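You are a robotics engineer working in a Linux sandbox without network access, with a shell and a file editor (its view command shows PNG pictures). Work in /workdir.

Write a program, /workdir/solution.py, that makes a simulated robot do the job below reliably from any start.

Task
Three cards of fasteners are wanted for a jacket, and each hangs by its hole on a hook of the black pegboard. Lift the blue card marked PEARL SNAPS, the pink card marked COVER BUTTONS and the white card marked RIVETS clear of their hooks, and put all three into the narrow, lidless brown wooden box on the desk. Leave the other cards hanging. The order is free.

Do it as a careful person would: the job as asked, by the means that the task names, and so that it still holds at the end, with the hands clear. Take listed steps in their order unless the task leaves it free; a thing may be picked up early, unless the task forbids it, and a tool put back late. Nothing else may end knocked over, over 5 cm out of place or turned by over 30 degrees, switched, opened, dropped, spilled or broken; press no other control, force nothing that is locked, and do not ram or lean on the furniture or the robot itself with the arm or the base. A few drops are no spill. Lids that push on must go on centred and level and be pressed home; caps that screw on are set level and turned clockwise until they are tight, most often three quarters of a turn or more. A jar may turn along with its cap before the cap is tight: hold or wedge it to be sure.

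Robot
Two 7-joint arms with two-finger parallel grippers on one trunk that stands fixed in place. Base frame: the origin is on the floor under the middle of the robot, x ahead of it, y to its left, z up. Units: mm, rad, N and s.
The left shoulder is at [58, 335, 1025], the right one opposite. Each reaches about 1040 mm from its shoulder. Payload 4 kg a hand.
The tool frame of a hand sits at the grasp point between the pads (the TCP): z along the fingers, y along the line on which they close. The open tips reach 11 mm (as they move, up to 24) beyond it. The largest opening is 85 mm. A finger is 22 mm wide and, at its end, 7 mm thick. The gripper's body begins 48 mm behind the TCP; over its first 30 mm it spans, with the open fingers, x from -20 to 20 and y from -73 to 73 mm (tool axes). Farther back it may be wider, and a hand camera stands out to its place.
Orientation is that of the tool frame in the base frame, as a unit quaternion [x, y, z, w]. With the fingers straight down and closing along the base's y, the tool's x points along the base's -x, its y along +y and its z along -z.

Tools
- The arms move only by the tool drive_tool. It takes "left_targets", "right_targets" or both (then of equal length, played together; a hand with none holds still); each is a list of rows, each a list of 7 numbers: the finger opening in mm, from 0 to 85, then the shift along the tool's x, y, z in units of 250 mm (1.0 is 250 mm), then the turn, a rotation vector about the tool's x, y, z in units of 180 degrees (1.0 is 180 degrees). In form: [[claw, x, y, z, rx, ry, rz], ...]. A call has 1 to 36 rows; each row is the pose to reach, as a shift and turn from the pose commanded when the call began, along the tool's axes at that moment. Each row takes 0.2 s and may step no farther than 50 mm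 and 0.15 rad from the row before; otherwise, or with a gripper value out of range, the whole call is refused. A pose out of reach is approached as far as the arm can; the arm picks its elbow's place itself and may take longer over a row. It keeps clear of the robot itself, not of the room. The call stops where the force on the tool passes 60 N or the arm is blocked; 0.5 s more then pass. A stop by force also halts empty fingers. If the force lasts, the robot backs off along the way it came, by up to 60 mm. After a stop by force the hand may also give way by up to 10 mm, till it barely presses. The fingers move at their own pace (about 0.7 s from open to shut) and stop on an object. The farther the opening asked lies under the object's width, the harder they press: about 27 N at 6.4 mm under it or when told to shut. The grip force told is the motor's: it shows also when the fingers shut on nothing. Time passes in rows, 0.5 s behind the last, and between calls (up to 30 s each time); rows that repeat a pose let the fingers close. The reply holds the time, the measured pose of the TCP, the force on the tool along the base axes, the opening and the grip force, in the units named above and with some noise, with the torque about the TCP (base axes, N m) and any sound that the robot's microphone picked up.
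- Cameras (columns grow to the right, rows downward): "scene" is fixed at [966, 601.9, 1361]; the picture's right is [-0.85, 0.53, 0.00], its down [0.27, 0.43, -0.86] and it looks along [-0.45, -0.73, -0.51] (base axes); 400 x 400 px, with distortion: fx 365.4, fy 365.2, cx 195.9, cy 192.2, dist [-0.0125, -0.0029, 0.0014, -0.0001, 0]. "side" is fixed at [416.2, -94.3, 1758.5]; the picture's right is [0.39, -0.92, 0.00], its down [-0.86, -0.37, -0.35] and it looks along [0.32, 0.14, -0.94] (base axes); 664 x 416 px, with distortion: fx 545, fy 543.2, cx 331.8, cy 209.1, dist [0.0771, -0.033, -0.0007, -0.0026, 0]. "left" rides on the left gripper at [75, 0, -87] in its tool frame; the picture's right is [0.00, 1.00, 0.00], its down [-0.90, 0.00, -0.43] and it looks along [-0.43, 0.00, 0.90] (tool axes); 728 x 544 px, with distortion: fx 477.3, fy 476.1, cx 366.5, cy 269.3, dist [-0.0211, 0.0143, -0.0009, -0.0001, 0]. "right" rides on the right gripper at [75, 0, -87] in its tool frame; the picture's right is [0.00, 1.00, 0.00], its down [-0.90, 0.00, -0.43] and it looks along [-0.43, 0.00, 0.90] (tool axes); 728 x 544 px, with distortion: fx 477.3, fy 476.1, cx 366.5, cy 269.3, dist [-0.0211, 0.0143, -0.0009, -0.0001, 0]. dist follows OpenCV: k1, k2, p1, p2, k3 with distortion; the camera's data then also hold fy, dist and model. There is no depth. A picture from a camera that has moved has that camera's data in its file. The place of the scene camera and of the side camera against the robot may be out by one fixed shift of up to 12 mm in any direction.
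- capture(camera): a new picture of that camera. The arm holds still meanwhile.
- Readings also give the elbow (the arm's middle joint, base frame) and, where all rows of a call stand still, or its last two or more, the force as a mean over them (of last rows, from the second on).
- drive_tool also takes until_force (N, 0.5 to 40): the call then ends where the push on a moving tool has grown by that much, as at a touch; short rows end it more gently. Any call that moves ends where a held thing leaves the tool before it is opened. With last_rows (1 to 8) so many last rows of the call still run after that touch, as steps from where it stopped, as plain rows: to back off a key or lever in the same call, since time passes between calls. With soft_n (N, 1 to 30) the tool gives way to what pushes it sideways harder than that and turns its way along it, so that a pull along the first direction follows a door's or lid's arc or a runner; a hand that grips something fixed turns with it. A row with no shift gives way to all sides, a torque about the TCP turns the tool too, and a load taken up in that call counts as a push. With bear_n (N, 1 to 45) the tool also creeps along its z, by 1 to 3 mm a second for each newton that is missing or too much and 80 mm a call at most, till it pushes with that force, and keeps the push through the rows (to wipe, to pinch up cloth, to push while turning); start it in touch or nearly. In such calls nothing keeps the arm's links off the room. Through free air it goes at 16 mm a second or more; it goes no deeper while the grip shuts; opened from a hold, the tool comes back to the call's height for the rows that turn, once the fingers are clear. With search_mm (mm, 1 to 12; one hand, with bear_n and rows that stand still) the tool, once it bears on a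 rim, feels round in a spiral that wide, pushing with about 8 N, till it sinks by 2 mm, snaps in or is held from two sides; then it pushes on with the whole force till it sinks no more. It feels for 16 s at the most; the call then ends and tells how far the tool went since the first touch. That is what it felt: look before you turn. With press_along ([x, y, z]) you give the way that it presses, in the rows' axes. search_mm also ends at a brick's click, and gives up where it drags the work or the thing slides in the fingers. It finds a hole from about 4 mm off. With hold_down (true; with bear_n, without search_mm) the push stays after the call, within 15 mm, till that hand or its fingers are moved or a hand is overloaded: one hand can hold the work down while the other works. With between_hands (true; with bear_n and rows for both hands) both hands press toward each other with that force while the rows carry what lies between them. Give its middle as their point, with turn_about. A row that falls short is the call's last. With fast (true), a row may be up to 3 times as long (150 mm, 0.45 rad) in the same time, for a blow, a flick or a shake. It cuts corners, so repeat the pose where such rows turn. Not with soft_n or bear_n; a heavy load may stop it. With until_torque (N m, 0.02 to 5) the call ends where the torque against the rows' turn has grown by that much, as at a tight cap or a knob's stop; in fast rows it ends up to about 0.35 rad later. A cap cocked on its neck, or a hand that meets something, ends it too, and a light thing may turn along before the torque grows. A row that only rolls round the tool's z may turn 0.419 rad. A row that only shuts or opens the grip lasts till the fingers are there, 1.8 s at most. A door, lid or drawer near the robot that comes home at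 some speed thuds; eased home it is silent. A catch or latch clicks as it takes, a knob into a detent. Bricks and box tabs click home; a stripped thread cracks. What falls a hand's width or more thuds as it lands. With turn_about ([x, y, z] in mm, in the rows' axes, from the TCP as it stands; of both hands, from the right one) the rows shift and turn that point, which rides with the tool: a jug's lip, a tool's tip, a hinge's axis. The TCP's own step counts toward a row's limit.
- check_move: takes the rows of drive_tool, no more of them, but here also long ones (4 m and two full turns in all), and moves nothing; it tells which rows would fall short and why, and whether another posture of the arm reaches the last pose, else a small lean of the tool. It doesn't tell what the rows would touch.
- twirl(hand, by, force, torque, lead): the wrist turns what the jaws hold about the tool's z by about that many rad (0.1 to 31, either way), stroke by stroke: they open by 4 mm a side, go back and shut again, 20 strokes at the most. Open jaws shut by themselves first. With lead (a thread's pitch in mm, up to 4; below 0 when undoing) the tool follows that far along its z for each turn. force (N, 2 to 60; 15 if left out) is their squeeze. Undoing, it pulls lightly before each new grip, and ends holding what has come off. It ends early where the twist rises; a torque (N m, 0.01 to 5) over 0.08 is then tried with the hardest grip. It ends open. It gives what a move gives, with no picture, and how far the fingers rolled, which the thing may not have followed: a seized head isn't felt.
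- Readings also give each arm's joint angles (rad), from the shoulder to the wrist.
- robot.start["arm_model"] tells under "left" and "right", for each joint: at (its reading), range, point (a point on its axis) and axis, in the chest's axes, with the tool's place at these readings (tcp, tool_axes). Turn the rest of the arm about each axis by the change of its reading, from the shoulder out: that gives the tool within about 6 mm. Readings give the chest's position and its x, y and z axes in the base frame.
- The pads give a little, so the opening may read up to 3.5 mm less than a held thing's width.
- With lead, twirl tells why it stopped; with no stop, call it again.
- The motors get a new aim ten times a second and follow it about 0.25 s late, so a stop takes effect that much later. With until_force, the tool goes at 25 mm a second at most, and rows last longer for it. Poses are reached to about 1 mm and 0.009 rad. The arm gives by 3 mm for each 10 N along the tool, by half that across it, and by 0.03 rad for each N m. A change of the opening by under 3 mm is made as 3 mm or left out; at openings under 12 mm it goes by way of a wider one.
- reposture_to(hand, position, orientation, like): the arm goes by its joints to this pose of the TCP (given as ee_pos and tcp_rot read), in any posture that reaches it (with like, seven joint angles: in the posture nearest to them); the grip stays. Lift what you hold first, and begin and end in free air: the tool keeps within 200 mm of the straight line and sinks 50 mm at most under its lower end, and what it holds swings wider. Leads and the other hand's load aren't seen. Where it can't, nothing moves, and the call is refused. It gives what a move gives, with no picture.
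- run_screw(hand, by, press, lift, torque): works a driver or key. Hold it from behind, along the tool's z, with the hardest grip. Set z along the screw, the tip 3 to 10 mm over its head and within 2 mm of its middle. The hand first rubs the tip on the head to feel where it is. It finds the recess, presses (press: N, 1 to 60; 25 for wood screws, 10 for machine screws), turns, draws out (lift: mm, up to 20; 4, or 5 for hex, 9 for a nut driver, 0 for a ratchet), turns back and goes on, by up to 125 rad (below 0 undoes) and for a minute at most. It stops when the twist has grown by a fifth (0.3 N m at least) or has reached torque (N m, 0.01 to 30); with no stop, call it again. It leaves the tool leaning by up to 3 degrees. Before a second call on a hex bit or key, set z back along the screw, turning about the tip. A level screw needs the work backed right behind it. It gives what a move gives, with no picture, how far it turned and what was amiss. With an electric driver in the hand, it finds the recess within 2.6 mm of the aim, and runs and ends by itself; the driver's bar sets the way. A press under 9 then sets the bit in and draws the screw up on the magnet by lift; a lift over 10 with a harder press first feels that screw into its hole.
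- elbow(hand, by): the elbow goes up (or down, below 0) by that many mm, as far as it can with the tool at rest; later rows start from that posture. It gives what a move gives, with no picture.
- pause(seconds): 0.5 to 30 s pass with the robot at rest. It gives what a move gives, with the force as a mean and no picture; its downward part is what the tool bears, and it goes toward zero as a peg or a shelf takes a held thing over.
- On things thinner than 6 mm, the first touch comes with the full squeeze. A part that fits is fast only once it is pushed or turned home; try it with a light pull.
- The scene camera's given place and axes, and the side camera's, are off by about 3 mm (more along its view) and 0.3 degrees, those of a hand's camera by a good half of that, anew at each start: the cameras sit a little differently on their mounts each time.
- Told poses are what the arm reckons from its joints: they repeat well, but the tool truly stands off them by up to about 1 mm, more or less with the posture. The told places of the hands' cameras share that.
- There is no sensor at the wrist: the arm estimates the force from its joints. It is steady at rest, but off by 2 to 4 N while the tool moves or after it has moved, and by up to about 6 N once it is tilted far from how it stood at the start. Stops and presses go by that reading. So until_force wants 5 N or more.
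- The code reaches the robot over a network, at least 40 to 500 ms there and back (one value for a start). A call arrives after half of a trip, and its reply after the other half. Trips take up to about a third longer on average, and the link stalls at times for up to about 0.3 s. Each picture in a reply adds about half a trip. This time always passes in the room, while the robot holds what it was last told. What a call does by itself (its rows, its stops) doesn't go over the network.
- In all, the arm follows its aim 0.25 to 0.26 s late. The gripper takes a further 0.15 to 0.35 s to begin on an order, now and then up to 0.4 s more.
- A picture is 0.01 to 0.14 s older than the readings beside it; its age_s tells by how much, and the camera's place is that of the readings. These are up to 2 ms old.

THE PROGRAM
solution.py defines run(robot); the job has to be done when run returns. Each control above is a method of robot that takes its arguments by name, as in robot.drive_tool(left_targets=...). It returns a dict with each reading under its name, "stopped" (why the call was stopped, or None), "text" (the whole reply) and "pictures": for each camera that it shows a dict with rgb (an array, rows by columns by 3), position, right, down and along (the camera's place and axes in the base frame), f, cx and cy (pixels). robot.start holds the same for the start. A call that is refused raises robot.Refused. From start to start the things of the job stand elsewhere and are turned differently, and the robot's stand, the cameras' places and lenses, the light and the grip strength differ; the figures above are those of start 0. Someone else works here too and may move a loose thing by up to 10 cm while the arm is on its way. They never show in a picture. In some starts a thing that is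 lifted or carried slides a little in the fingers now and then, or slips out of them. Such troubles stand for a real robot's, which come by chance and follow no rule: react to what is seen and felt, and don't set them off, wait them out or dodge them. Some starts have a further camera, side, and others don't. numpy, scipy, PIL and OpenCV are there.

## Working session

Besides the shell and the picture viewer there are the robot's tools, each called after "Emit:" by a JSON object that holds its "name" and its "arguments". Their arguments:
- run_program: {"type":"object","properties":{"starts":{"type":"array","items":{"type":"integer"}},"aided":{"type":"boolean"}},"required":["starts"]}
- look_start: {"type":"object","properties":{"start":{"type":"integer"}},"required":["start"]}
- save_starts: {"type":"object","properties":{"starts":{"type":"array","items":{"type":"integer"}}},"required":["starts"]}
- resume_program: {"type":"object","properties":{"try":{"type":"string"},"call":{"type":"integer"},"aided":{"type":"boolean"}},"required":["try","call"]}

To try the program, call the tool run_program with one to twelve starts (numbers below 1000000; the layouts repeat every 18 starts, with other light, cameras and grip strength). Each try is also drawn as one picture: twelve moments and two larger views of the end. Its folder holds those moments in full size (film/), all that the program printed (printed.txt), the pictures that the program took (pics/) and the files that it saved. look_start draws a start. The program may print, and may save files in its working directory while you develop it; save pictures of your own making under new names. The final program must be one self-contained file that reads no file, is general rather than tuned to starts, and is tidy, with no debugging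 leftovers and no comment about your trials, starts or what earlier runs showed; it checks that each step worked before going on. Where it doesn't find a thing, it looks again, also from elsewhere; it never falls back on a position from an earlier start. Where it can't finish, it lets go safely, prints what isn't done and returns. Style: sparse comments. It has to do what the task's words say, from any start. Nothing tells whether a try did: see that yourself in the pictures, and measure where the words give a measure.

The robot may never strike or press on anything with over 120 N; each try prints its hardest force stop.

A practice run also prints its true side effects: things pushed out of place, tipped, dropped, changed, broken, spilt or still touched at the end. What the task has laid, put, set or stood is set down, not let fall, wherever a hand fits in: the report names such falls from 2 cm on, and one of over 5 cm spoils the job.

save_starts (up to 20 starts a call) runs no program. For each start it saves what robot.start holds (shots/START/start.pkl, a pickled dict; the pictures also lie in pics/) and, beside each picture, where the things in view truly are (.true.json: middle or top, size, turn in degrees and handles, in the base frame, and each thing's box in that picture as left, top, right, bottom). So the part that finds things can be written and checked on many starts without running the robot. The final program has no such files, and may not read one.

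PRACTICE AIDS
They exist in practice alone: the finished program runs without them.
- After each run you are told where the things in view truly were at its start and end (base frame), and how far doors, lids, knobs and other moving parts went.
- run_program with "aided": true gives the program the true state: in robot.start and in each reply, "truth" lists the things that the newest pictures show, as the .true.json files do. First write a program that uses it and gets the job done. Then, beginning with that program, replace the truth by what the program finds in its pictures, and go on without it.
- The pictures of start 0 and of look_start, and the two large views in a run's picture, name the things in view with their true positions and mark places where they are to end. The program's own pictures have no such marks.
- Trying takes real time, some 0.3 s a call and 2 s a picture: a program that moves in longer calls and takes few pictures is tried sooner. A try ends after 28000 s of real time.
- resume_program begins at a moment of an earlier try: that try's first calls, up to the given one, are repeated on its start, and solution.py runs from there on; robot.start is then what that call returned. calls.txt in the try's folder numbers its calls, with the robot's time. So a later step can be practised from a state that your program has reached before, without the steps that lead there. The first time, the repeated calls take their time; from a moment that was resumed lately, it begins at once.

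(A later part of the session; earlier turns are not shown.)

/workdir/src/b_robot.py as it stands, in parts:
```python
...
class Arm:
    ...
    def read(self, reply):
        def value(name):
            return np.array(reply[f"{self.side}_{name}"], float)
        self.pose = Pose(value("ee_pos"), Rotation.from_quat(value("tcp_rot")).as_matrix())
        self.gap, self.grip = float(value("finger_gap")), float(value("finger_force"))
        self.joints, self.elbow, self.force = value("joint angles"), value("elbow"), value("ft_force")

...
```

Emit:
{"name": "run_program", "arguments": {"starts": [19,20,22,26,27,28,31,35], "aided": true}}

```text
start 19: the program ran to its end; ended at 168 s after 83 calls; force stops 0; side effects: none; picture: runs/014_start19/film.png
truly, at the start (base frame, mm): notions card middle [642.0, -360.0, 1011.0], turned -135.0 degrees; carved oak box middle [733.0, -74.0, 793.0], turned -76.0 degrees; notions card middle [736.0, -255.0, 1011.0], turned -135.0 degrees; notions card middle [829.0, -150.0, 1012.0], turned -135.0 degrees; notions card middle [345.0, -657.0, 1011.0], turned -135.0 degrees; notions card middle [439.0, -552.0, 1011.0], turned -135.0 degrees; notions card middle [340.0, -651.0, 851.0], turned -135.0 degrees; sewing machine handwheel middle [594.0, 282.0, 950.0], turned to 0.0 degrees (shut 0.0, open 360.0); sewing box lid middle [481.0, 255.0, 872.0], turned to -0.0 degrees (shut 0.0, open 100.0); notions card middle [433.0, -546.0, 852.0], turned -135.0 degrees; paint bottle middle [517.0, -467.0, 1189.0], turned -124.0 degrees; notions card middle [532.0, -447.0, 1012.0], turned -135.0 degrees; paint bottle middle [549.0, -436.0, 1195.0], turned -131.0 degrees; sunflower sewing box middle [481.0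, 255.0, 810.0], turned 135.0 degrees; paint bottle middle [581.0, -404.0, 1187.0], turned -125.0 degrees; notions card middle [543.0, -459.0, 851.0], turned -135.0 degrees
truly, at the end (base frame, mm): notions card middle [734.0, -76.0, 785.0], turned -165.0 degrees; carved oak box middle [733.0, -74.0, 793.0], turned -75.0 degrees; notions card middle [735.0, -82.0, 789.0], turned -165.0 degrees; notions card middle [734.0, -78.0, 792.0], turned -165.0 degrees; paint bottle middle [736.0, -248.0, 1183.0], turned -139.0 degrees; paint bottle middle [768.0, -216.0, 1183.0], turned -122.0 degrees; paint bottle middle [704.0, -280.0, 1186.0], turned -143.0 degrees; sewing machine handwheel middle [594.0, 282.0, 950.0], turned to 0.0 degrees (shut 0.0, open 360.0); paint bottle middle [800.0, -185.0, 1183.0], turned -154.0 degrees; paint bottle middle [672.0, -312.0, 1186.0], turned -131.0 degrees; paint bottle middle [641.0, -344.0, 1179.0], turned -118.0 degrees; paint bottle middle [581.0, -404.0, 1187.0], turned -125.0 degrees; sewing box lid middle [481.0, 255.0, 872.0], turned to -0.0 degrees (shut 0.0, open 100.0); notions card middle [532.0, -447.0, 1012.0], turned -135.0 degrees; notions card middle [939.0, -63.0, 1011.0], turned -135.0 degrees; paint bottle middle [549.0, -436.0, 1195.0], turned -131.0 degrees
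truly, parts that move: sewing machine handwheel turns from 0 (shut) to 360 (open) degrees: 0 at the start, 0 to 0 on the way, 0 at the end; sewing box lid turns from 0 (shut) to 100 (open) degrees: -0 at the start, -0 to -0 on the way, -0 at the end; sewing machine stitch dial turns from 0 (shut) to 120 (open) degrees: 0 at the start, 0 to 0 on the way, 0 at the end
All three cards are in the box.

start 20: the program ran to its end; ended at 184 s after 83 calls; force stops 0; side effects: none; picture: runs/014_start20/film.png
truly, at the start (base frame, mm): notions card middle [713.0, -360.0, 1011.0], turned -135.0 degrees; carved oak box middle [826.0, -74.0, 793.0], turned 49.0 degrees; notions card middle [806.0, -255.0, 1011.0], turned -135.0 degrees; notions card middle [900.0, -150.0, 1012.0], turned -135.0 degrees; notions card middle [416.0, -657.0, 1011.0], turned -135.0 degrees; notions card middle [510.0, -552.0, 1011.0], turned -135.0 degrees; sewing box lid middle [552.0, 255.0, 872.0], turned to -0.0 degrees (shut 0.0, open 100.0); notions card middle [411.0, -651.0, 851.0], turned -135.0 degrees; sewing machine handwheel middle [664.0, 282.0, 950.0], turned to 0.0 degrees (shut 0.0, open 360.0); sunflower sewing box middle [552.0, 255.0, 810.0], turned 135.0 degrees; notions card middle [504.0, -546.0, 852.0], turned -135.0 degrees; paint bottle middle [588.0, -467.0, 1189.0], turned -124.0 degrees; notions card middle [603.0, -447.0, 1012.0], turned -135.0 degrees; paint bottle middle [619.0, -436.0, 1195.0], turned -131.0 degrees; paint bottle middle [651.0, -404.0, 1187.0], turned -125.0 degrees; notions card middle [614.0, -459.0, 851.0], turned -135.0 degrees
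truly, at the end (base frame, mm): notions card middle [828.0, -71.0, 785.0], turned 139.0 degrees; carved oak box middle [826.0, -74.0, 793.0], turned 49.0 degrees; notions card middle [827.0, -73.0, 789.0], turned 139.0 degrees; notions card middle [827.0, -72.0, 792.0], turned 139.0 degrees; paint bottle middle [839.0, -216.0, 1183.0], turned -122.0 degrees; paint bottle middle [807.0, -248.0, 1183.0], turned -139.0 degrees; paint bottle middle [870.0, -185.0, 1183.0], turned -154.0 degrees; paint bottle middle [775.0, -280.0, 1186.0], turned -143.0 degrees; paint bottle middle [743.0, -312.0, 1186.0], turned -131.0 degrees; sewing machine handwheel middle [664.0, 282.0, 950.0], turned to 0.0 degrees (shut 0.0, open 360.0); paint bottle middle [711.0, -344.0, 1179.0], turned -118.0 degrees; notions card middle [1010.0, -63.0, 1011.0], turned -135.0 degrees; sewing box lid middle [552.0, 255.0, 872.0], turned to -0.0 degrees (shut 0.0, open 100.0); paint bottle middle [651.0, -404.0, 1187.0], turned -125.0 degrees; notions card middle [603.0, -447.0, 1012.0], turned -135.0 degrees; notions card middle [1004.0, -57.0, 851.0], turned -135.0 degrees
truly, parts that move: sewing box lid turns from 0 (shut) to 100 (open) degrees: -0 at the start, -0 to -0 on the way, -0 at the end; sewing machine handwheel turns from 0 (shut) to 360 (open) degrees: 0 at the start, 0 to 0 on the way, 0 at the end; sewing machine power switch slides from 0 (shut) to 20 (open) mm: 0 at the start, 0 to 0 on the way, 0 at the end
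All three cards are in the box.

start 22: the program ran to its end; ended at 185 s after 84 calls; force stops 0; side effects: none; picture: runs/014_start22/film.png
truly, at the start (base frame, mm): notions card middle [642.0, -360.0, 1011.0], turned -135.0 degrees; carved oak box middle [752.0, -26.0, 793.0], turned 110.0 degrees; notions card middle [736.0, -255.0, 1011.0], turned -135.0 degrees; notions card middle [829.0, -150.0, 1012.0], turned -135.0 degrees; sewing box lid middle [481.0, 255.0, 872.0], turned to -0.0 degrees (shut 0.0, open 100.0); sewing machine handwheel middle [594.0, 282.0, 950.0], turned to 0.0 degrees (shut 0.0, open 360.0); paint bottle middle [641.0, -344.0, 1179.0], turned -118.0 degrees; notions card middle [532.0, -447.0, 1012.0], turned -135.0 degrees; paint bottle middle [581.0, -404.0, 1187.0], turned -125.0 degrees; sunflower sewing box middle [481.0, 255.0, 810.0], turned 135.0 degrees; paint bottle middle [672.0, -312.0, 1186.0], turned -131.0 degrees; paint bottle middle [549.0, -436.0, 1195.0], turned -131.0 degrees; paint bottle middle [704.0, -280.0, 1186.0], turned -143.0 degrees; paint bottle middle [517.0, -467.0, 1189.0], turned -124.0 degrees; paint bottle middle [736.0, -248.0, 1183.0], turned -139.0 degrees; sewing machine stitch dial middle [585.0, 398.0, 860.0], turned to 0.0 degrees (shut 0.0, open 120.0)
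truly, at the end (base frame, mm): notions card middle [751.0, -25.0, 785.0], turned -160.0 degrees; carved oak box middle [752.0, -26.0, 793.0], turned 110.0 degrees; notions card middle [751.0, -24.0, 789.0], turned -160.0 degrees; notions card middle [751.0, -25.0, 792.0], turned -160.0 degrees; paint bottle middle [768.0, -216.0, 1183.0], turned -122.0 degrees; sewing machine handwheel middle [594.0, 282.0, 950.0], turned to 0.0 degrees (shut 0.0, open 360.0); paint bottle middle [736.0, -248.0, 1183.0], turned -139.0 degrees; paint bottle middle [800.0, -185.0, 1183.0], turned -154.0 degrees; paint bottle middle [704.0, -280.0, 1186.0], turned -143.0 degrees; paint bottle middle [672.0, -312.0, 1186.0], turned -131.0 degrees; paint bottle middle [641.0, -344.0, 1179.0], turned -118.0 degrees; notions card middle [939.0, -63.0, 1011.0], turned -135.0 degrees; sewing box lid middle [481.0, 255.0, 872.0], turned to -0.0 degrees (shut 0.0, open 100.0); notions card middle [934.0, -57.0, 851.0], turned -135.0 degrees; paint bottle middle [581.0, -404.0, 1187.0], turned -125.0 degrees; sewing machine middle [739.0, 428.0, 898.0], turned -135.0 degrees
truly, parts that move: sewing box lid turns from 0 (shut) to 100 (open) degrees: -0 at the start, -0 to -0 on the way, -0 at the end; sewing machine handwheel turns from 0 (shut) to 360 (open) degrees: 0 at the start, 0 to 0 on the way, 0 at the end; sewing machine stitch dial turns from 0 (shut) to 120 (open) degrees: 0 at the start, 0 to 0 on the way, 0 at the end
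All three cards are in the box.

start 26: the program ran to its end; ended at 195 s after 110 calls; force stops 0; side effects: none; picture: runs/014_start26/film.png
truly, at the start (base frame, mm): notions card middle [642.0, -360.0, 1011.0], turned -135.0 degrees; carved oak box middle [654.0, 2.0, 793.0], turned 120.0 degrees; notions card middle [736.0, -255.0, 1011.0], turned -135.0 degrees; notions card middle [829.0, -150.0, 1012.0], turned -135.0 degrees; notions card middle [345.0, -657.0, 1011.0], turned -135.0 degrees; notions card middle [439.0, -552.0, 1011.0], turned -135.0 degrees; sewing box lid middle [481.0, 255.0, 872.0], turned to -0.0 degrees (shut 0.0, open 100.0); sewing machine handwheel middle [594.0, 282.0, 950.0], turned to 0.0 degrees (shut 0.0, open 360.0); notions card middle [340.0, -651.0, 851.0], turned -135.0 degrees; paint bottle middle [517.0, -467.0, 1189.0], turned -124.0 degrees; notions card middle [433.0, -546.0, 852.0], turned -135.0 degrees; notions card middle [532.0, -447.0, 1012.0], turned -135.0 degrees; sunflower sewing box middle [481.0, 255.0, 810.0], turned 135.0 degrees; paint bottle middle [549.0, -436.0, 1195.0], turned -131.0 degrees; paint bottle middle [581.0, -404.0, 1187.0], turned -125.0 degrees; notions card middle [543.0, -459.0, 851.0], turned -135.0 degrees
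truly, at the end (base frame, mm): notions card middle [653.0, 3.0, 785.0], turned -150.0 degrees; carved oak box middle [654.0, 2.0, 793.0], turned 120.0 degrees; notions card middle [655.0, 1.0, 789.0], turned -150.0 degrees; notions card middle [654.0, 2.0, 792.0], turned -150.0 degrees; sewing machine handwheel middle [594.0, 282.0, 950.0], turned to 0.0 degrees (shut 0.0, open 360.0); paint bottle middle [736.0, -248.0, 1183.0], turned -139.0 degrees; paint bottle middle [768.0, -216.0, 1183.0], turned -122.0 degrees; paint bottle middle [704.0, -280.0, 1186.0], turned -143.0 degrees; paint bottle middle [800.0, -185.0, 1183.0], turned -154.0 degrees; paint bottle middle [672.0, -312.0, 1186.0], turned -131.0 degrees; sewing box lid middle [481.0, 255.0, 872.0], turned to -0.0 degrees (shut 0.0, open 100.0); paint bottle middle [641.0, -344.0, 1179.0], turned -118.0 degrees; sewing machine middle [739.0, 428.0, 898.0], turned -135.0 degrees; paint bottle middle [581.0, -404.0, 1187.0], turned -125.0 degrees; notions card middle [532.0, -447.0, 1012.0], turned -135.0 degrees; notions card middle [939.0, -63.0, 1011.0], turned -135.0 degrees
truly, parts that move: sewing box lid turns from 0 (shut) to 100 (open) degrees: -0 at the start, -0 to -0 on the way, -0 at the end; sewing machine handwheel turns from 0 (shut) to 360 (open) degrees: 0 at the start, 0 to 0 on the way, 0 at the end; sewing machine stitch dial turns from 0 (shut) to 120 (open) degrees: 0 at the start, 0 to 0 on the way, 0 at the end
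All three cards are in the box.

start 27: the program ran to its end; ended at 182 s after 83 calls; force stops 0; side effects: none; picture: runs/014_start27/film.png
truly, at the start (base frame, mm): notions card middle [678.0, -395.0, 1011.0], turned -135.0 degrees; carved oak box middle [689.0, -23.0, 793.0], turned 162.0 degrees; notions card middle [771.0, -290.0, 1011.0], turned -135.0 degrees; notions card middle [864.0, -185.0, 1012.0], turned -135.0 degrees; notions card middle [381.0, -692.0, 1011.0], turned -135.0 degrees; notions card middle [474.0, -587.0, 1011.0], turned -135.0 degrees; sewing box lid middle [516.0, 219.0, 872.0], turned to -0.0 degrees (shut 0.0, open 100.0); notions card middle [375.0, -686.0, 851.0], turned -135.0 degrees; sewing machine handwheel middle [629.0, 247.0, 950.0], turned to 0.0 degrees (shut 0.0, open 360.0); notions card middle [468.0, -581.0, 852.0], turned -135.0 degrees; sunflower sewing box middle [516.0, 219.0, 810.0], turned 135.0 degrees; notions card middle [567.0, -482.0, 1012.0], turned -135.0 degrees; paint bottle middle [552.0, -503.0, 1189.0], turned -124.0 degrees; paint bottle middle [584.0, -471.0, 1195.0], turned -131.0 degrees; notions card middle [579.0, -494.0, 851.0], turned -135.0 degrees; sewing machine stitch dial middle [621.0, 362.0, 860.0], turned to 0.0 degrees (shut 0.0, open 120.0)
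truly, at the end (base frame, mm): notions card middle [683.0, -21.0, 785.0], turned -108.0 degrees; carved oak box middle [689.0, -23.0, 793.0], turned 162.0 degrees; notions card middle [683.0, -21.0, 789.0], turned -108.0 degrees; notions card middle [683.0, -21.0, 792.0], turned -108.0 degrees; sewing machine handwheel middle [629.0, 247.0, 950.0], turned to 0.0 degrees (shut 0.0, open 360.0); paint bottle middle [771.0, -284.0, 1183.0], turned -139.0 degrees; paint bottle middle [803.0, -252.0, 1183.0], turned -122.0 degrees; paint bottle middle [740.0, -315.0, 1186.0], turned -143.0 degrees; paint bottle middle [835.0, -220.0, 1183.0], turned -154.0 degrees; sewing box lid middle [516.0, 219.0, 872.0], turned to -0.0 degrees (shut 0.0, open 100.0); paint bottle middle [708.0, -347.0, 1186.0], turned -131.0 degrees; paint bottle middle [676.0, -379.0, 1179.0], turned -118.0 degrees; sewing machine middle [774.0, 392.0, 898.0], turned -135.0 degrees; sunflower sewing box middle [516.0, 219.0, 810.0], turned 135.0 degrees; paint bottle middle [616.0, -439.0, 1187.0], turned -125.0 degrees; notions card middle [567.0, -482.0, 1012.0], turned -135.0 degrees
truly, parts that move: sewing box lid turns from 0 (shut) to 100 (open) degrees: -0 at the start, -0 to -0 on the way, -0 at the end; sewing machine handwheel turns from 0 (shut) to 360 (open) degrees: 0 at the start, 0 to 0 on the way, 0 at the end; sewing machine stitch dial turns from 0 (shut) to 120 (open) degrees: 0 at the start, 0 to 0 on the way, 0 at the end; sewing machine power switch slides from 0 (shut) to 20 (open) mm: 0 at the start, 0 to 0 on the way, 0 at the end
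All three cards are in the box.

start 28: the program ran to its end; ended at 172 s after 84 calls; force stops 0; side effects: none; picture: runs/014_start28/film.png
truly, at the start (base frame, mm): notions card middle [642.0, -360.0, 1011.0], turned -135.0 degrees; carved oak box middle [788.0, -125.0, 793.0], turned 45.0 degrees; notions card middle [736.0, -255.0, 1011.0], turned -135.0 degrees; notions card middle [829.0, -150.0, 1012.0], turned -135.0 degrees; notions card middle [345.0, -657.0, 1011.0], turned -135.0 degrees; notions card middle [439.0, -552.0, 1011.0], turned -135.0 degrees; notions card middle [340.0, -651.0, 851.0], turned -135.0 degrees; sewing box lid middle [481.0, 255.0, 872.0], turned to -0.0 degrees (shut 0.0, open 100.0); sewing machine handwheel middle [594.0, 282.0, 950.0], turned to 0.0 degrees (shut 0.0, open 360.0); notions card middle [433.0, -546.0, 852.0], turned -135.0 degrees; paint bottle middle [517.0, -467.0, 1189.0], turned -124.0 degrees; notions card middle [532.0, -447.0, 1012.0], turned -135.0 degrees; sunflower sewing box middle [481.0, 255.0, 810.0], turned 135.0 degrees; paint bottle middle [549.0, -436.0, 1195.0], turned -131.0 degrees; sewing machine stitch dial middle [585.0, 398.0, 860.0], turned to 0.0 degrees (shut 0.0, open 120.0); paint bottle middle [581.0, -404.0, 1187.0], turned -125.0 degrees
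truly, at the end (base frame, mm): notions card middle [789.0, -124.0, 785.0], turned 135.0 degrees; carved oak box middle [788.0, -125.0, 793.0], turned 45.0 degrees; notions card middle [788.0, -126.0, 789.0], turned 135.0 degrees; notions card middle [790.0, -123.0, 792.0], turned 135.0 degrees; paint bottle middle [736.0, -248.0, 1183.0], turned -139.0 degrees; paint bottle middle [768.0, -216.0, 1183.0], turned -122.0 degrees; paint bottle middle [704.0, -280.0, 1186.0], turned -143.0 degrees; paint bottle middle [800.0, -185.0, 1183.0], turned -154.0 degrees; paint bottle middle [672.0, -312.0, 1186.0], turned -131.0 degrees; paint bottle middle [641.0, -344.0, 1179.0], turned -118.0 degrees; sewing machine handwheel middle [594.0, 282.0, 950.0], turned to 0.0 degrees (shut 0.0, open 360.0); notions card middle [939.0, -63.0, 1011.0], turned -135.0 degrees; paint bottle middle [581.0, -404.0, 1187.0], turned -125.0 degrees; notions card middle [532.0, -447.0, 1012.0], turned -135.0 degrees; sewing box lid middle [481.0, 255.0, 872.0], turned to -0.0 degrees (shut 0.0, open 100.0); paint bottle middle [549.0, -436.0, 1195.0], turned -131.0 degrees
truly, parts that move: sewing box lid turns from 0 (shut) to 100 (open) degrees: -0 at the start, -0 to -0 on the way, -0 at the end; sewing machine handwheel turns from 0 (shut) to 360 (open) degrees: 0 at the start, 0 to 0 on the way, 0 at the end; sewing machine stitch dial turns from 0 (shut) to 120 (open) degrees: 0 at the start, 0 to 0 on the way, 0 at the end
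All three cards are in the box.

start 31: the program ran to its end; ended at 178 s after 82 calls; force stops 0; side effects: none; picture: runs/014_start31/film.png
truly, at the start (base frame, mm): notions card middle [713.0, -360.0, 1011.0], turned -135.0 degrees; carved oak box middle [754.0, 39.0, 793.0], turned 102.0 degrees; notions card middle [806.0, -255.0, 1011.0], turned -135.0 degrees; notions card middle [900.0, -150.0, 1012.0], turned -135.0 degrees; sewing box lid middle [552.0, 255.0, 872.0], turned to -0.0 degrees (shut 0.0, open 100.0); sewing machine handwheel middle [664.0, 282.0, 950.0], turned to 0.0 degrees (shut 0.0, open 360.0); sunflower sewing box middle [552.0, 255.0, 810.0], turned 135.0 degrees; notions card middle [603.0, -447.0, 1012.0], turned -135.0 degrees; paint bottle middle [711.0, -344.0, 1179.0], turned -118.0 degrees; paint bottle middle [651.0, -404.0, 1187.0], turned -125.0 degrees; paint bottle middle [743.0, -312.0, 1186.0], turned -131.0 degrees; paint bottle middle [619.0, -436.0, 1195.0], turned -131.0 degrees; paint bottle middle [775.0, -280.0, 1186.0], turned -143.0 degrees; paint bottle middle [588.0, -467.0, 1189.0], turned -124.0 degrees; sewing machine stitch dial middle [656.0, 398.0, 860.0], turned to 0.0 degrees (shut 0.0, open 120.0); paint bottle middle [807.0, -248.0, 1183.0], turned -139.0 degrees
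truly, at the end (base frame, mm): notions card middle [754.0, 40.0, 785.0], turned -168.0 degrees; carved oak box middle [754.0, 39.0, 793.0], turned 102.0 degrees; notions card middle [754.0, 39.0, 789.0], turned -168.0 degrees; notions card middle [754.0, 39.0, 792.0], turned -168.0 degrees; sewing machine handwheel middle [664.0, 282.0, 950.0], turned to 0.0 degrees (shut 0.0, open 360.0); paint bottle middle [839.0, -216.0, 1183.0], turned -122.0 degrees; paint bottle middle [807.0, -248.0, 1183.0], turned -139.0 degrees; paint bottle middle [870.0, -185.0, 1183.0], turned -154.0 degrees; sewing box lid middle [552.0, 255.0, 872.0], turned to -0.0 degrees (shut 0.0, open 100.0); paint bottle middle [775.0, -280.0, 1186.0], turned -143.0 degrees; paint bottle middle [743.0, -312.0, 1186.0], turned -131.0 degrees; sewing machine stitch dial middle [656.0, 398.0, 860.0], turned to 0.0 degrees (shut 0.0, open 120.0); paint bottle middle [711.0, -344.0, 1179.0], turned -118.0 degrees; sunflower sewing box middle [552.0, 255.0, 810.0], turned 135.0 degrees; notions card middle [1010.0, -63.0, 1011.0], turned -135.0 degrees; sewing machine middle [810.0, 428.0, 898.0], turned -135.0 degrees
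truly, parts that move: sewing box lid turns from 0 (shut) to 100 (open) degrees: -0 at the start, -0 to -0 on the way, -0 at the end; sewing machine handwheel turns from 0 (shut) to 360 (open) degrees: 0 at the start, 0 to 0 on the way, 0 at the end; sewing machine stitch dial turns from 0 (shut) to 120 (open) degrees: 0 at the start, 0 to 0 on the way, 0 at the end; sewing machine power switch slides from 0 (shut) to 20 (open) mm: 0 at the start, 0 to 0 on the way, 0 at the end; open carton back flap turns from 90 (shut) to -40 (open) degrees: -0 at the start, -0 to -0 on the way, -0 at the end
All three cards are in the box.

start 35: the program ran to its end; ended at 181 s after 89 calls; force stops 0; side effects: none; picture: runs/014_start35/film.png
truly, at the start (base frame, mm): notions card middle [607.0, -324.0, 1011.0], turned -135.0 degrees; carved oak box middle [723.0, -35.0, 793.0], turned 112.0 degrees; notions card middle [700.0, -220.0, 1011.0], turned -135.0 degrees; notions card middle [794.0, -115.0, 1012.0], turned -135.0 degrees; notions card middle [310.0, -621.0, 1011.0], turned -135.0 degrees; sewing machine handwheel middle [558.0, 318.0, 950.0], turned to 0.0 degrees (shut 0.0, open 360.0); notions card middle [403.0, -517.0, 1011.0], turned -135.0 degrees; sewing box lid middle [445.0, 290.0, 872.0], turned to -0.0 degrees (shut 0.0, open 100.0); paint bottle middle [482.0, -432.0, 1189.0], turned -124.0 degrees; paint bottle middle [513.0, -400.0, 1195.0], turned -131.0 degrees; sunflower sewing box middle [445.0, 290.0, 810.0], turned 135.0 degrees; notions card middle [497.0, -412.0, 1012.0], turned -135.0 degrees; paint bottle middle [545.0, -368.0, 1187.0], turned -125.0 degrees; notions card middle [304.0, -616.0, 851.0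], turned -135.0 degrees; notions card middle [398.0, -511.0, 852.0], turned -135.0 degrees; sewing machine middle [704.0, 463.0, 898.0], turned -135.0 degrees
truly, at the end (base frame, mm): notions card middle [722.0, -30.0, 785.0], turned -158.0 degrees; carved oak box middle [724.0, -35.0, 793.0], turned 112.0 degrees; notions card middle [722.0, -31.0, 789.0], turned -158.0 degrees; notions card middle [720.0, -27.0, 792.0], turned -158.0 degrees; paint bottle middle [701.0, -213.0, 1183.0], turned -139.0 degrees; paint bottle middle [733.0, -181.0, 1183.0], turned -122.0 degrees; paint bottle middle [669.0, -245.0, 1186.0], turned -143.0 degrees; paint bottle middle [764.0, -149.0, 1183.0], turned -154.0 degrees; paint bottle middle [637.0, -276.0, 1186.0], turned -131.0 degrees; paint bottle middle [605.0, -308.0, 1179.0], turned -118.0 degrees; notions card middle [904.0, -27.0, 1011.0], turned -135.0 degrees; paint bottle middle [545.0, -368.0, 1187.0], turned -125.0 degrees; notions card middle [497.0, -412.0, 1012.0], turned -135.0 degrees; sewing box lid middle [445.0, 290.0, 872.0], turned to -0.0 degrees (shut 0.0, open 100.0); paint bottle middle [513.0, -400.0, 1195.0], turned -131.0 degrees; notions card middle [898.0, -22.0, 851.0], turned -135.0 degrees
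truly, parts that move: sewing machine handwheel turns from 0 (shut) to 360 (open) degrees: 0 at the start, 0 to 0 on the way, 0 at the end; sewing box lid turns from 0 (shut) to 100 (open) degrees: -0 at the start, -0 to -0 on the way, -0 at the end; open carton back flap turns from 90 (shut) to -40 (open) degrees: -0 at the start, -0 to -0 on the way, -0 at the end
All three cards are in the box.
```

```bash
cd /workdir; grep -a -h -E 'MOVED|trouble' runs/014_*/log.txt; cat > dev/sum.py <<'E'
import sys,re,glob,numpy as np
for d in sorted(glob.glob(f'/workdir/runs/{sys.argv[1]}*')):
    L=open(d+'/log.txt').read().splitlines(); o={}
    num=lambda s:[float(x) for x in re.findall(r'-?\d+\.?\d*(?:e-?\d+)?',s)]
    def col(key): return [num(l.split(key,1)[1]) for l in L if re.match(r' *\d+ '+re.escape(key),l)]
    box=col('box True'); card=col('card'); held=col('held [' ); un=col('unmoved?'); pin=col('pinch'); ins=col('inside')
    mv=[l for l in L if re.match(r' *\d+ right \d',l)]
    F=[np.linalg.norm(num(re.findall(r'\[([^\]]*)\]',l)[2])) for l in mv]
    off=[float(re.search(r'off (\S+)',l)[1]) for l in mv]
    stops=[l.rsplit(']',1)[1].split(None,2)[2][:25] for l in mv if len(l.rsplit(']',1)[1].split())>2]
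    s=f"{d.split('/')[-1]} guess {col('box guess')[0][-1]} box {[b[3] for b in box]}"
    if box and len(box[0])>4: s+=f" boxerr {np.abs([b[4:7] for b in box]).max(0)}"
    s+=f" n0 {[c[8] if len(c)>=12 else None for c in card]} th {[int(p[0]) for p in pin]} faces {len(col('face'))} noheld {sum('held None' in l for l in L)} heldrot {max([abs(h[5]) for h in held] or [0])} unm {min([max(u) for u in un] or [9])} tint {[round(float(np.hypot(i[0]-i[2],i[1]-i[3])),2) for i in ins]} F {max(F):.0f} off {max(off)} {stops} {[l.split(None,1)[1][:70] for l in L if 'trouble' in l or 'MOVED' in l]}"
    print(s)
E
python3 dev/sum.py 014; grep -a -c . runs/014_start26/calls.txt; grep -a -E ' (right|left) ' runs/014_start26/log.txt | sed -n '3,22p' | cut -c1-150
```

```text
  18 bring trouble the wooden box was not found
014_start19 guess 0.61 box [0.73, 0.86, 0.88, 0.88] boxerr [1.25 4.99 0.82] n0 [29.0, 36.5, 45.0] th [50, 46, 40] faces 3 noheld 1 heldrot 3.44 unm 0.97 tint [0.87, 0.56, 0.32] F 8 off 6.1 [] []
014_start20 guess 0.6 box [0.85, 0.96, 0.94, 0.97] boxerr [2.42 4.5  0.59] n0 [29.0, 36.5, 46.0] th [52, 46, 38] faces 4 noheld 2 heldrot 2.87 unm 0.96 tint [0.81, 0.48, 0.3] F 7 off 2.6 [] []
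014_start22 guess 0.73 box [0.79, 0.9, 0.93, 0.9] boxerr [0.94 6.11 0.44] n0 [29.0, 36.5, 44.5] th [52, 46, 40] faces 4 noheld 0 heldrot 2.86 unm 0.98 tint [0.88, 0.51, 0.27] F 5 off 1.9 [] []
014_start26 guess 0.67 box [0.74, 0.94, 0.38, 0.37, 0.97, 0.96] boxerr [102.1   20.73  75.42] n0 [25.5, 38.0, 44.0] th [52, 44, 40] faces 4 noheld 2 heldrot 8.02 unm 0.84 tint [0.91, 0.55, 0.31] F 5 off 31.3 ['stopped in row 20 (right ', 'stopped in row 16 (right ', 'stopped in row 18 (right '] ['bring trouble the wooden box was not found']
014_start27 guess 0.64 box [0.68, 0.96, 0.94, 0.9] boxerr [5.34 1.13 0.29] n0 [27.0, 35.5, 44.0] th [52, 46, 40] faces 3 noheld 0 heldrot 6.3 unm 0.97 tint [0.94, 0.53, 0.29] F 4 off 1.8 [] []
014_start28 guess 0.77 box [0.9, 0.97, 0.96, 1.0] boxerr [1.29 2.08 0.58] n0 [26.5, 36.0, 45.0] th [52, 46, 40] faces 4 noheld 0 heldrot 3.44 unm 0.98 tint [0.83, 0.46, 0.29] F 5 off 2.4 [] []
014_start31 guess 0.63 box [0.76, 0.85, 0.76, 0.81] boxerr [0.78 7.53 1.11] n0 [27.0, 34.5, 44.5] th [52, 46, 40] faces 4 noheld 0 heldrot 2.86 unm 0.99 tint [0.83, 0.49, 0.27] F 4 off 1.7 [] []
014_start35 guess 0.75 box [0.75, 0.9, 0.93, 0.9] boxerr [2.04 8.38 0.41] n0 [30.5, 36.5, 47.0] th [50, 46, 38] faces 6 noheld 2 heldrot 3.44 unm 0.98 tint [0.92, 0.53, 0.3] F 6 off 6.7 ['stopped in row 20 (right '] []
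110
   3 right 9.9 [ 233.7 -491.7 1078. ] off 0.9 0.007 [-0.7  -0.18  0.04  1.92  0.01  1.4  -2.4 ] sw 0.03 [-0.4 -0.4  0.2] 85.3 0.1 
   4 right 15.4 [ 463.2 -167.1 1048.3] off 1.5 0.004 [ 0.01  0.02 -0.32  1.95 -0.12  0.71 -0.65] sw 0.03 [-0.8  0.1 -0.3] 85.3 0.1 
   4 right 17.4 [ 540.4  -59.8 1038.1] off 1.0 0.006 [ 0.17  0.24 -0.41  1.83  0.26  0.46 -0.22] sw 0.14 [-1.4  0.  -2.3] 85.3 0.1 
   4 left 18.1 [ 554.9  316.7 1186.3] off 0.8 0.008 [-1.02  0.57 -0.77  1.41 -0.81  1.41  1.78] sw 0.46 [-2.1  2.1  1.3] 85.3 0.0 
   4 right 19.4 [ 540.2  -59.8 1038.2] off 1.0 0.005 [ 0.17  0.24 -0.41  1.84  0.26  0.45 -0.22] sw 0.14 [ 0.1  1.4 -2.3] 85.3 0.1 
   5 right 24.2 [ 520.1 -189.6 1064.1] off 0.9 0.006 [ 0.76  0.43 -0.24  2.03  1.42  1.37  0.72] sw 0.12 [ 0.6  1.6 -3.4] 85.3 0.1 
   7 right 27.4 [ 483.2 -256.2 1061.7] off 0.9 0.004 [ 0.72  0.3  -0.24  2.26  1.45  1.32  0.61] sw 0.10 [1.4 3.1 0.7] 85.3 0.0 
   9 right 31.6 [ 525.  -334.8 1055.5] off 0.6 0.006 [ 0.12 -0.   -0.13  2.37  1.99  0.43  0.85] sw 0.02 [-0.8  2.3 -0.6] 85.3 0.1 
  10 right 33.7 [ 558.5 -268.9 1003.4] off 0.9 0.002 [ 0.28  0.27 -0.24  2.31  1.94  0.73  0.67] sw 0.09 [-0.4 -0.6 -0.9] 85.3 0.1 
  10 right 35.3 [ 590.9 -343.3  992.6] off 0.8 0.005 [ 0.03  0.3  -0.19  2.3   2.32  0.6   0.51] sw 0.08 [-1.2  0.6 -1. ] 85.3 0.2 
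  10 right 37.2 [ 621.4 -347.5  992.1] off 1.7 0.006 [-0.17  0.34 -0.27  2.25  2.67  0.5   0.39] sw 0.11 [-1.5 -0.4  0.3] 85.3 0.0 
  10 right 41.6 [ 602.6 -352.9 1000.4] off 0.3 0.007 [-0.3   0.29 -0.34  2.29  2.84  0.46  0.3 ] sw 0.12 [-0.2  0.4 -2.3] 8.8 0.1 
  10 right 42.9 [ 600.6 -352.5 1000.3] off 2.2 0.008 [-0.32  0.29 -0.35  2.3   2.86  0.46  0.29] sw 0.13 [-3.6 -0.8 -1.9] 3.1 33.2 
  10 right 45.7 [ 574.  -324.2 1003.8] off 1.1 0.007 [-0.19  0.23 -0.33  2.37  2.69  0.5   0.36] sw 0.10 [ 0.  -1.4 -2.5] 2.7 33.8 
  10 right 46.8 [ 554.3 -262.5 1003.4] off 0.8 0.005 [ 0.06  0.22 -0.33  2.38  2.32  0.6   0.54] sw 0.10 [ 0.  -1.  -1.8] 2.7 34.0 
  10 right 49.7 [ 647.2   -2.9 1027.4] off 1.3 0.005 [ 0.53  0.57 -0.38  1.69  1.61  0.82  1.17] sw 0.23 [ 0.4 -0.8 -1.1] 2.7 33.5 
  11 right 56.2 [649.9  -5.8 961.9] off 1.3 0.003 [ 0.68  0.76 -0.24  1.33  1.09  1.04 -1.18] sw 0.19 [0.4 0.  0.4] 2.7 33.0 
  11 right 58.7 [651.1  -7.5 930.7] off 1.3 0.005 [ 0.77  0.88 -0.06  1.11  0.82  1.16 -2.31] sw 0.08 [ 0.7  1.  -0.2] 2.7 33.8 
  12 right 63.8 [659.6  -3.2 848.4] off 2.7 0.004 [ 0.78  0.99 -0.02  1.15  0.84  1.04 -2.41] sw 0.04 [-1.9  0.2  1.5] 2.7 33.6 stopped in row 20 (rig
  12 right 65.3 [659.6  -3.1 848.3] off 0.1 0.007 [ 0.78  1.   -0.02  1.14  0.84  1.04 -2.4 ] sw 0.05 [-0.4 -0.6  1.4] 12.0 0.0 
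```

```bash
cd /workdir && ls && wc -l src/*.py && cat src/a_head.py src/b_robot.py
```

```text
build.py
dev
pics
runs
shots
solution.py
src
start0
  102 src/a_head.py
  218 src/b_robot.py
  118 src/c_see.py
  160 src/d_find.py
  114 src/e_box.py
  425 src/f_job.py
   49 src/t_look.py
  102 src/t_mech.py
   30 src/z_debug.py
 1318 total
"""Takes three cards off a pegboard by their faces and lays them in a wooden box.

The right hand does the work. The left hand holds its camera over the desk and watches.
Units are mm and rad; names that end in _deg, and arguments of turn(), are degrees.
"""
import itertools
import math
from dataclasses import dataclass

import cv2
import numpy as np
from scipy.ndimage import map_coordinates
from scipy.optimize import least_squares
from scipy.spatial.transform import Rotation

WANTED = {"PEARL SNAPS": "blue", "COVER BUTTONS": "pink", "RIVETS": "white"}

CARD = np.array([37.5, 65.0, 1.5])      # half sizes: across, up, through
HOLE_UP = 50.0                          # from a card's middle to the hook it hangs on
HOOK_LENGTH, HOOK_PITCH, ROW_PITCH = 60.0, 140.0, 160.0
BOX = np.array([95.0, 42.5, 33.5])      # half sizes
WALL = 8.0
DESK_HEIGHT = 760.0
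UP = np.array([0.0, 0.0, 1.0])


class Trouble(Exception):
    """A step did not work."""


# ---------------------------------------------------------------- geometry

def unit(v):
    v = np.asarray(v, float)
    return v / np.linalg.norm(v)


def turn(axis, deg):
    return Rotation.from_rotvec(unit(axis) * math.radians(deg)).as_matrix()


def rotvec(R):
    return Rotation.from_matrix(R).as_rotvec()


def axes(z, x_hint):
    z = unit(z)
    x = unit(x_hint - z * np.dot(x_hint, z))
    return np.column_stack([x, np.cross(z, x), z])


def wrap(a):
    return (a + math.pi) % (2 * math.pi) - math.pi


@dataclass
class Pose:
    p: np.ndarray
    R: np.ndarray

    def __matmul__(self, other):
        return Pose(self.p + self.R @ other.p, self.R @ other.R)

    def inverse(self):
        return Pose(-self.R.T @ self.p, self.R.T)

    def shifted(self, by):
        return Pose(self.p + by, self.R)

    def to_world(self, points):
        return np.asarray(points, float) @ self.R.T + self.p

    def to_local(self, points):
        return (np.asarray(points, float) - self.p) @ self.R

    def blend(self, other, t):
        part = Rotation.from_rotvec(rotvec(self.R.T @ other.R) * t).as_matrix()
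        return Pose(self.p + (other.p - self.p) * t, self.R @ part)

    def apart(self, other):
        return np.linalg.norm(other.p - self.p), np.linalg.norm(rotvec(self.R.T @ other.R))


def steps(start, poses, mm, rad):
    out = []
    for pose in poses:
        far, angle = start.apart(pose)
        n = max(1, math.ceil(far / mm), math.ceil(angle / rad))
        out += [start.blend(pose, i / n) for i in range(1, n + 1)]
        start = pose
    return out


HAND_CAMERA = Pose(np.array([75.0, 0.0, -87.0]), axes([-0.431, 0, 0.9025], np.array([0.0, 1, 0])))


def aiming(eye, target, top):
    """The tool pose that puts its camera at eye, facing target, with top upward in the picture."""
    along = unit(np.asarray(target, float) - eye)
    return Pose(np.asarray(eye, float), axes(along, np.cross(along, top))) @ HAND_CAMERA.inverse()


# ---------------------------------------------------------------- the robot

def tip_reach(gap):
    """How far the finger tips stand beyond the TCP at this opening."""
    return math.sqrt(57.5 ** 2 - (gap / 2 - 5.7) ** 2) - 32.9


def beads(a, b, radius, step=8.0):
    a, b = np.array(a, float), np.array(b, float)
    n = int(np.linalg.norm(b - a) / step) + 2
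    return np.column_stack([np.linspace(a, b, n), np.full(n, radius)])


def hand_balls(gap):
    """The gripper, its camera and the wrist as balls (x, y, z, radius) in the tool frame."""
    h, tip, t = gap / 2, tip_reach(gap), gap / 85
    knuckle = (55.5 + 6.6 * math.sin(t * math.pi / 2), -64 - 24 * t)
    parts = [beads([0, -20, -72], [0, 20, -72], 20), beads([0, 0, -118], [0, 0, -310], 39, 16),
             beads([81, 0, -99], [81, 0, -100], 21), beads([40, 0, -122], [70, 0, -105], 7)]
    for s in (-1, 1):
        for x in (-7.5, 7.5):
            joint, outer = [x, s * (h + 25), tip - 50], [x, s * knuckle[0], knuckle[1]]
            parts += [beads([x, s * (h + 3.5), tip - 3.5], [x, s * (h + 3.5), tip - 34], 3.6, 6),
                      beads([x, s * (h + 8.5), tip - 10], [x, s * (h + 8.5), tip - 34], 3.6, 6),
                      beads([x, s * (h + 7.5), tip - 41], joint, 7, 6), beads(joint, outer, 7, 6),
                      beads(outer, [x, s * 31, -86], 8),
                      beads([1.75 * x, s * (h + 7.5), tip - 44], [1.75 * x, s * 13, -77], 6.5)]
        parts += [beads([-43, 7 * s, -90], [-43, 7 * s, -110], 15),
                  beads([58 + 10 * s, -35, -151], [58 + 10 * s, 35, -151], 15, 14)]
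    return np.vstack(parts)


def card_balls(pose):
    corners = CARD * [[-1, -1, 0], [1, -1, 0], [1, 1, 0], [-1, 1, 0]]
    return carried(np.vstack([beads(corners[i - 1], corners[i], 1.5, 12) for i in range(4)]), pose)


def carried(balls, pose):
    return np.column_stack([pose.to_world(balls[:, :3]), balls[:, 3]])


def block(frame, corner, opposite):
    a, b = np.array(corner, float), np.array(opposite, float)
    return Pose(frame.to_world((a + b) / 2), frame.R), np.abs(b - a) / 2


def clearance(balls, blocks):
    least = 500.0
    for pose, half in blocks:
        d = np.abs(pose.to_local(balls[:, :3])) - half
        far = np.linalg.norm(np.maximum(d, 0), axis=1) + np.minimum(d.max(axis=1), 0)
        least = min(least, (far - balls[:, 3]).min())
    return least


class Arm:
    """One arm: its readings, its postures and its moves."""

    SWIVEL = 0.3    # the elbow's lean from straight up, outward

    def __init__(self, robot, side):
        self.robot, self.side = robot, side
        start = robot.start
        model = start["arm_model"][side]
        points = np.array(model["point"]) + start["chest position"]
        self.shoulder = np.array([points[0][0], points[0][1], points[1][2]])
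        self.upper = np.linalg.norm(points[3] - points[1])
        self.fore = np.linalg.norm(points[5] - points[3])
        self.wrist = np.linalg.norm(np.array(model["tcp"]) - model["point"][5])
        self.limits = np.array(model["range"])
        self.mirror = 1 if side == "left" else -1
        self.held = None        # a pinched card's pose in the tool frame
        self.mount_errors = []
        self.read(start)
        self.aim, self.opening = self.pose, min(85.0, self.gap)

    def read(self, reply):
        def value(name):
            return np.array(reply[f"{self.side}_{name}"], float)
        self.pose = Pose(value("ee_pos"), Rotation.from_quat(value("tcp_rot")).as_matrix())
        self.gap, self.grip = float(value("finger_gap")), float(value("finger_force"))
        self.joints, self.elbow, self.force = value("joint angles"), value("elbow"), value("ft_force")

    def posture(self, pose, swivel):
        """Joint angles, elbow and wrist for a tool pose, or None out of reach."""
        wrist = pose.p - self.wrist * pose.R[:, 2]
        far = np.linalg.norm(wrist - self.shoulder)
        if not self.upper - self.fore + 5 < far < self.upper + self.fore - 5:
            return None
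        ring = axes(wrist - self.shoulder, UP)
        along = (self.upper ** 2 - self.fore ** 2 + far ** 2) / (2 * far)
        out = math.sqrt(self.upper ** 2 - along ** 2)
        arm = ring @ [out * math.cos(swivel), -self.mirror * out * math.sin(swivel), along]
        elbow, R, angles = self.shoulder + arm, np.eye(3), []
        for link in (arm, wrist - elbow, pose.R[:, 2]):
            x, y, z = R.T @ unit(link)
            pair = [math.atan2(y, x), math.acos(min(1.0, max(-1.0, z)))]
            if not angles and x < 0:
                pair = [wrap(pair[0] + math.pi), -pair[1]]
            R = R @ Rotation.from_euler("ZY", pair).as_matrix()
            angles += pair
        x, y, _ = -R.T @ pose.R[:, 0]
        m = self.mirror
        return np.array(angles + [math.atan2(y, x)]) * [-m, 1, m, 1, m, 1, m], elbow, wrist

    def swivel(self):
        ring = axes(self.pose.p - self.wrist * self.pose.R[:, 2] - self.shoulder, UP)
        x, y, _ = (self.elbow - self.shoulder) @ ring
        return math.atan2(-self.mirror * y, x)

    def slack(self, joints):
        """How far the joints are from their ends, and the elbow and the wrist from straight."""
        room = np.minimum(joints - self.limits[:, 0], self.limits[:, 1] - joints)
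        return min(room.min(), joints[3] - 0.3, joints[5] - 0.1)

    def rehearse(self, path, blocks, joints=None):
        """The joint slack and the clearance at each pose of a path."""
        hand = hand_balls(self.opening)
        if self.held is not None:
            hand = np.vstack([hand, card_balls(self.held)])
        for pose in path:
            found = self.posture(pose, self.SWIVEL)
            if found is None:
                yield -1.0, -100.0
                continue
            angles, elbow, wrist = found
            if joints is not None:
                angles[[4, 6]] = (joints + wrap(angles - joints))[[4, 6]]
            joints = angles
            balls = [carried(hand, pose), beads(self.shoulder, elbow, 60, 50), beads(elbow, wrist, 55, 50)]
            yield self.slack(joints), clearance(np.vstack(balls), blocks)

    def rows(self, path, gaps):
        back = self.aim.inverse()
        moves = [back @ pose for pose in path]
        return [[float(gap), *map(float, m.p / 250), *map(float, rotvec(m.R) / math.pi)]
                for m, gap in zip(moves, gaps)]

    def play(self, path, gaps, **options):
        """Drives through the rows; False if the arm was stopped or fell short."""
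        while path:
            n = 1
            while n < min(36, len(path)) and self.aim.apart(path[n])[1] < 2.8:
                n += 1
            reply = self.robot.drive_tool(**{f"{self.side}_targets": self.rows(path[:n], gaps[:n])}, **options)
            self.read(reply)
            self.aim, self.opening = path[n - 1], gaps[n - 1]
            far, angle = self.pose.apart(self.aim)
            trace(self.side, reply["t"], self.pose.p, "off %.1f %.3f" % (far, angle), self.joints, "sw %.2f" % self.swivel(), self.force, self.gap, self.grip, reply["stopped"] or "")  # DEBUG
            if reply["stopped"] or "out of reach" in reply["text"] or far > 8 or angle > 0.08:
                trace(reply["text"].splitlines()[-1])  # DEBUG
                self.aim = self.pose
                return False
            path, gaps = path[n:], gaps[n:]
        return True

    def move(self, *poses, mm=40.0, rad=0.13, gap=None, settle=0, **options):
        path = steps(self.aim, poses, mm, rad)
        path += path[-1:] * settle
        return self.play(path, [self.opening if gap is None else gap] * len(path), **options)

    def fingers(self, gap):
        return self.move(self.aim, gap=gap)

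    def routes(self, goal, hubs):
        """Paths to goal: straight or by way of hubs, with the tool rolled either way round."""
        start = self.aim
        quat = Rotation.from_matrix(start.R.T @ goal.R).as_quat()
        roll = math.degrees(wrap(2 * math.atan2(quat[2], quat[3])))
        ways = [([], 0, 1)] + [(via, *span) for via in hubs for span in ((0, 1), (0.3, 1), (0, 0.7))]
        for spin in (roll, roll - math.copysign(360, roll)):
            tilted = Pose(start.p, goal.R @ turn(UP, -spin))
            for via, begin, end in ways:
                corners = np.array([start.p, *via, goal.p])
                legs = np.cumsum([0.0, *(np.linalg.norm(np.diff(corners, axis=0), axis=1) + 1e-3)])
                angle = math.hypot(math.radians(spin), start.apart(tilted)[1]) / (end - begin)
                path = []
                for t in np.linspace(0, 1, math.ceil(max(legs[-1] / 45, angle / 0.135)) + 1)[1:]:
                    s = min(1.0, max(0.0, (t - begin) / (end - begin)))
                    p = np.array([np.interp(t * legs[-1], legs, c) for c in corners.T])
                    path.append(Pose(p, start.blend(tilted, s).R @ turn(UP, spin * s)))
                yield steps(start, path, 48, 0.145)

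    def route(self, goal, blocks, hubs):
        """The shortest path to goal that the joints allow and that keeps clear of blocks."""
        (slack0, room0), = self.rehearse([self.aim], blocks)
        (slack1, room1), = self.rehearse([goal], blocks)
        if slack1 < 0.02 or room1 < 4:
            return None
        need_slack = min(0.15, slack0 - 0.05, slack1 - 0.05)
        for path in sorted(self.routes(goal, hubs), key=len):
            for pose, (slack, room) in zip(path, self.rehearse(path, blocks, self.joints)):
                need_room = min(30, room0 - 3 + 0.1 * pose.apart(self.aim)[0], room1 - 3 + 0.1 * pose.apart(goal)[0])
                if slack < need_slack or room < need_room:
                    break
            else:
                return path
        return None

    def travel(self, goal, blocks, hubs):
        path = self.route(goal, blocks, hubs)
        if path is None or not self.play(path, [self.opening] * len(path)):
            return False
        far, angle = self.pose.apart(goal)
        if far > 2 or angle > 0.02:
            self.aim = self.pose
            return self.move(goal)
        return True

    def holds(self):
        return 1.2 < self.gap < 7 and self.grip > 8

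    def body(self):
        """The hand and the forearm as balls, where they are now."""
        wrist = self.pose.p - self.wrist * self.pose.R[:, 2]
        return np.vstack([carried(hand_balls(min(85.0, self.gap)), self.pose), beads(self.elbow, wrist, 55, 25)])
```

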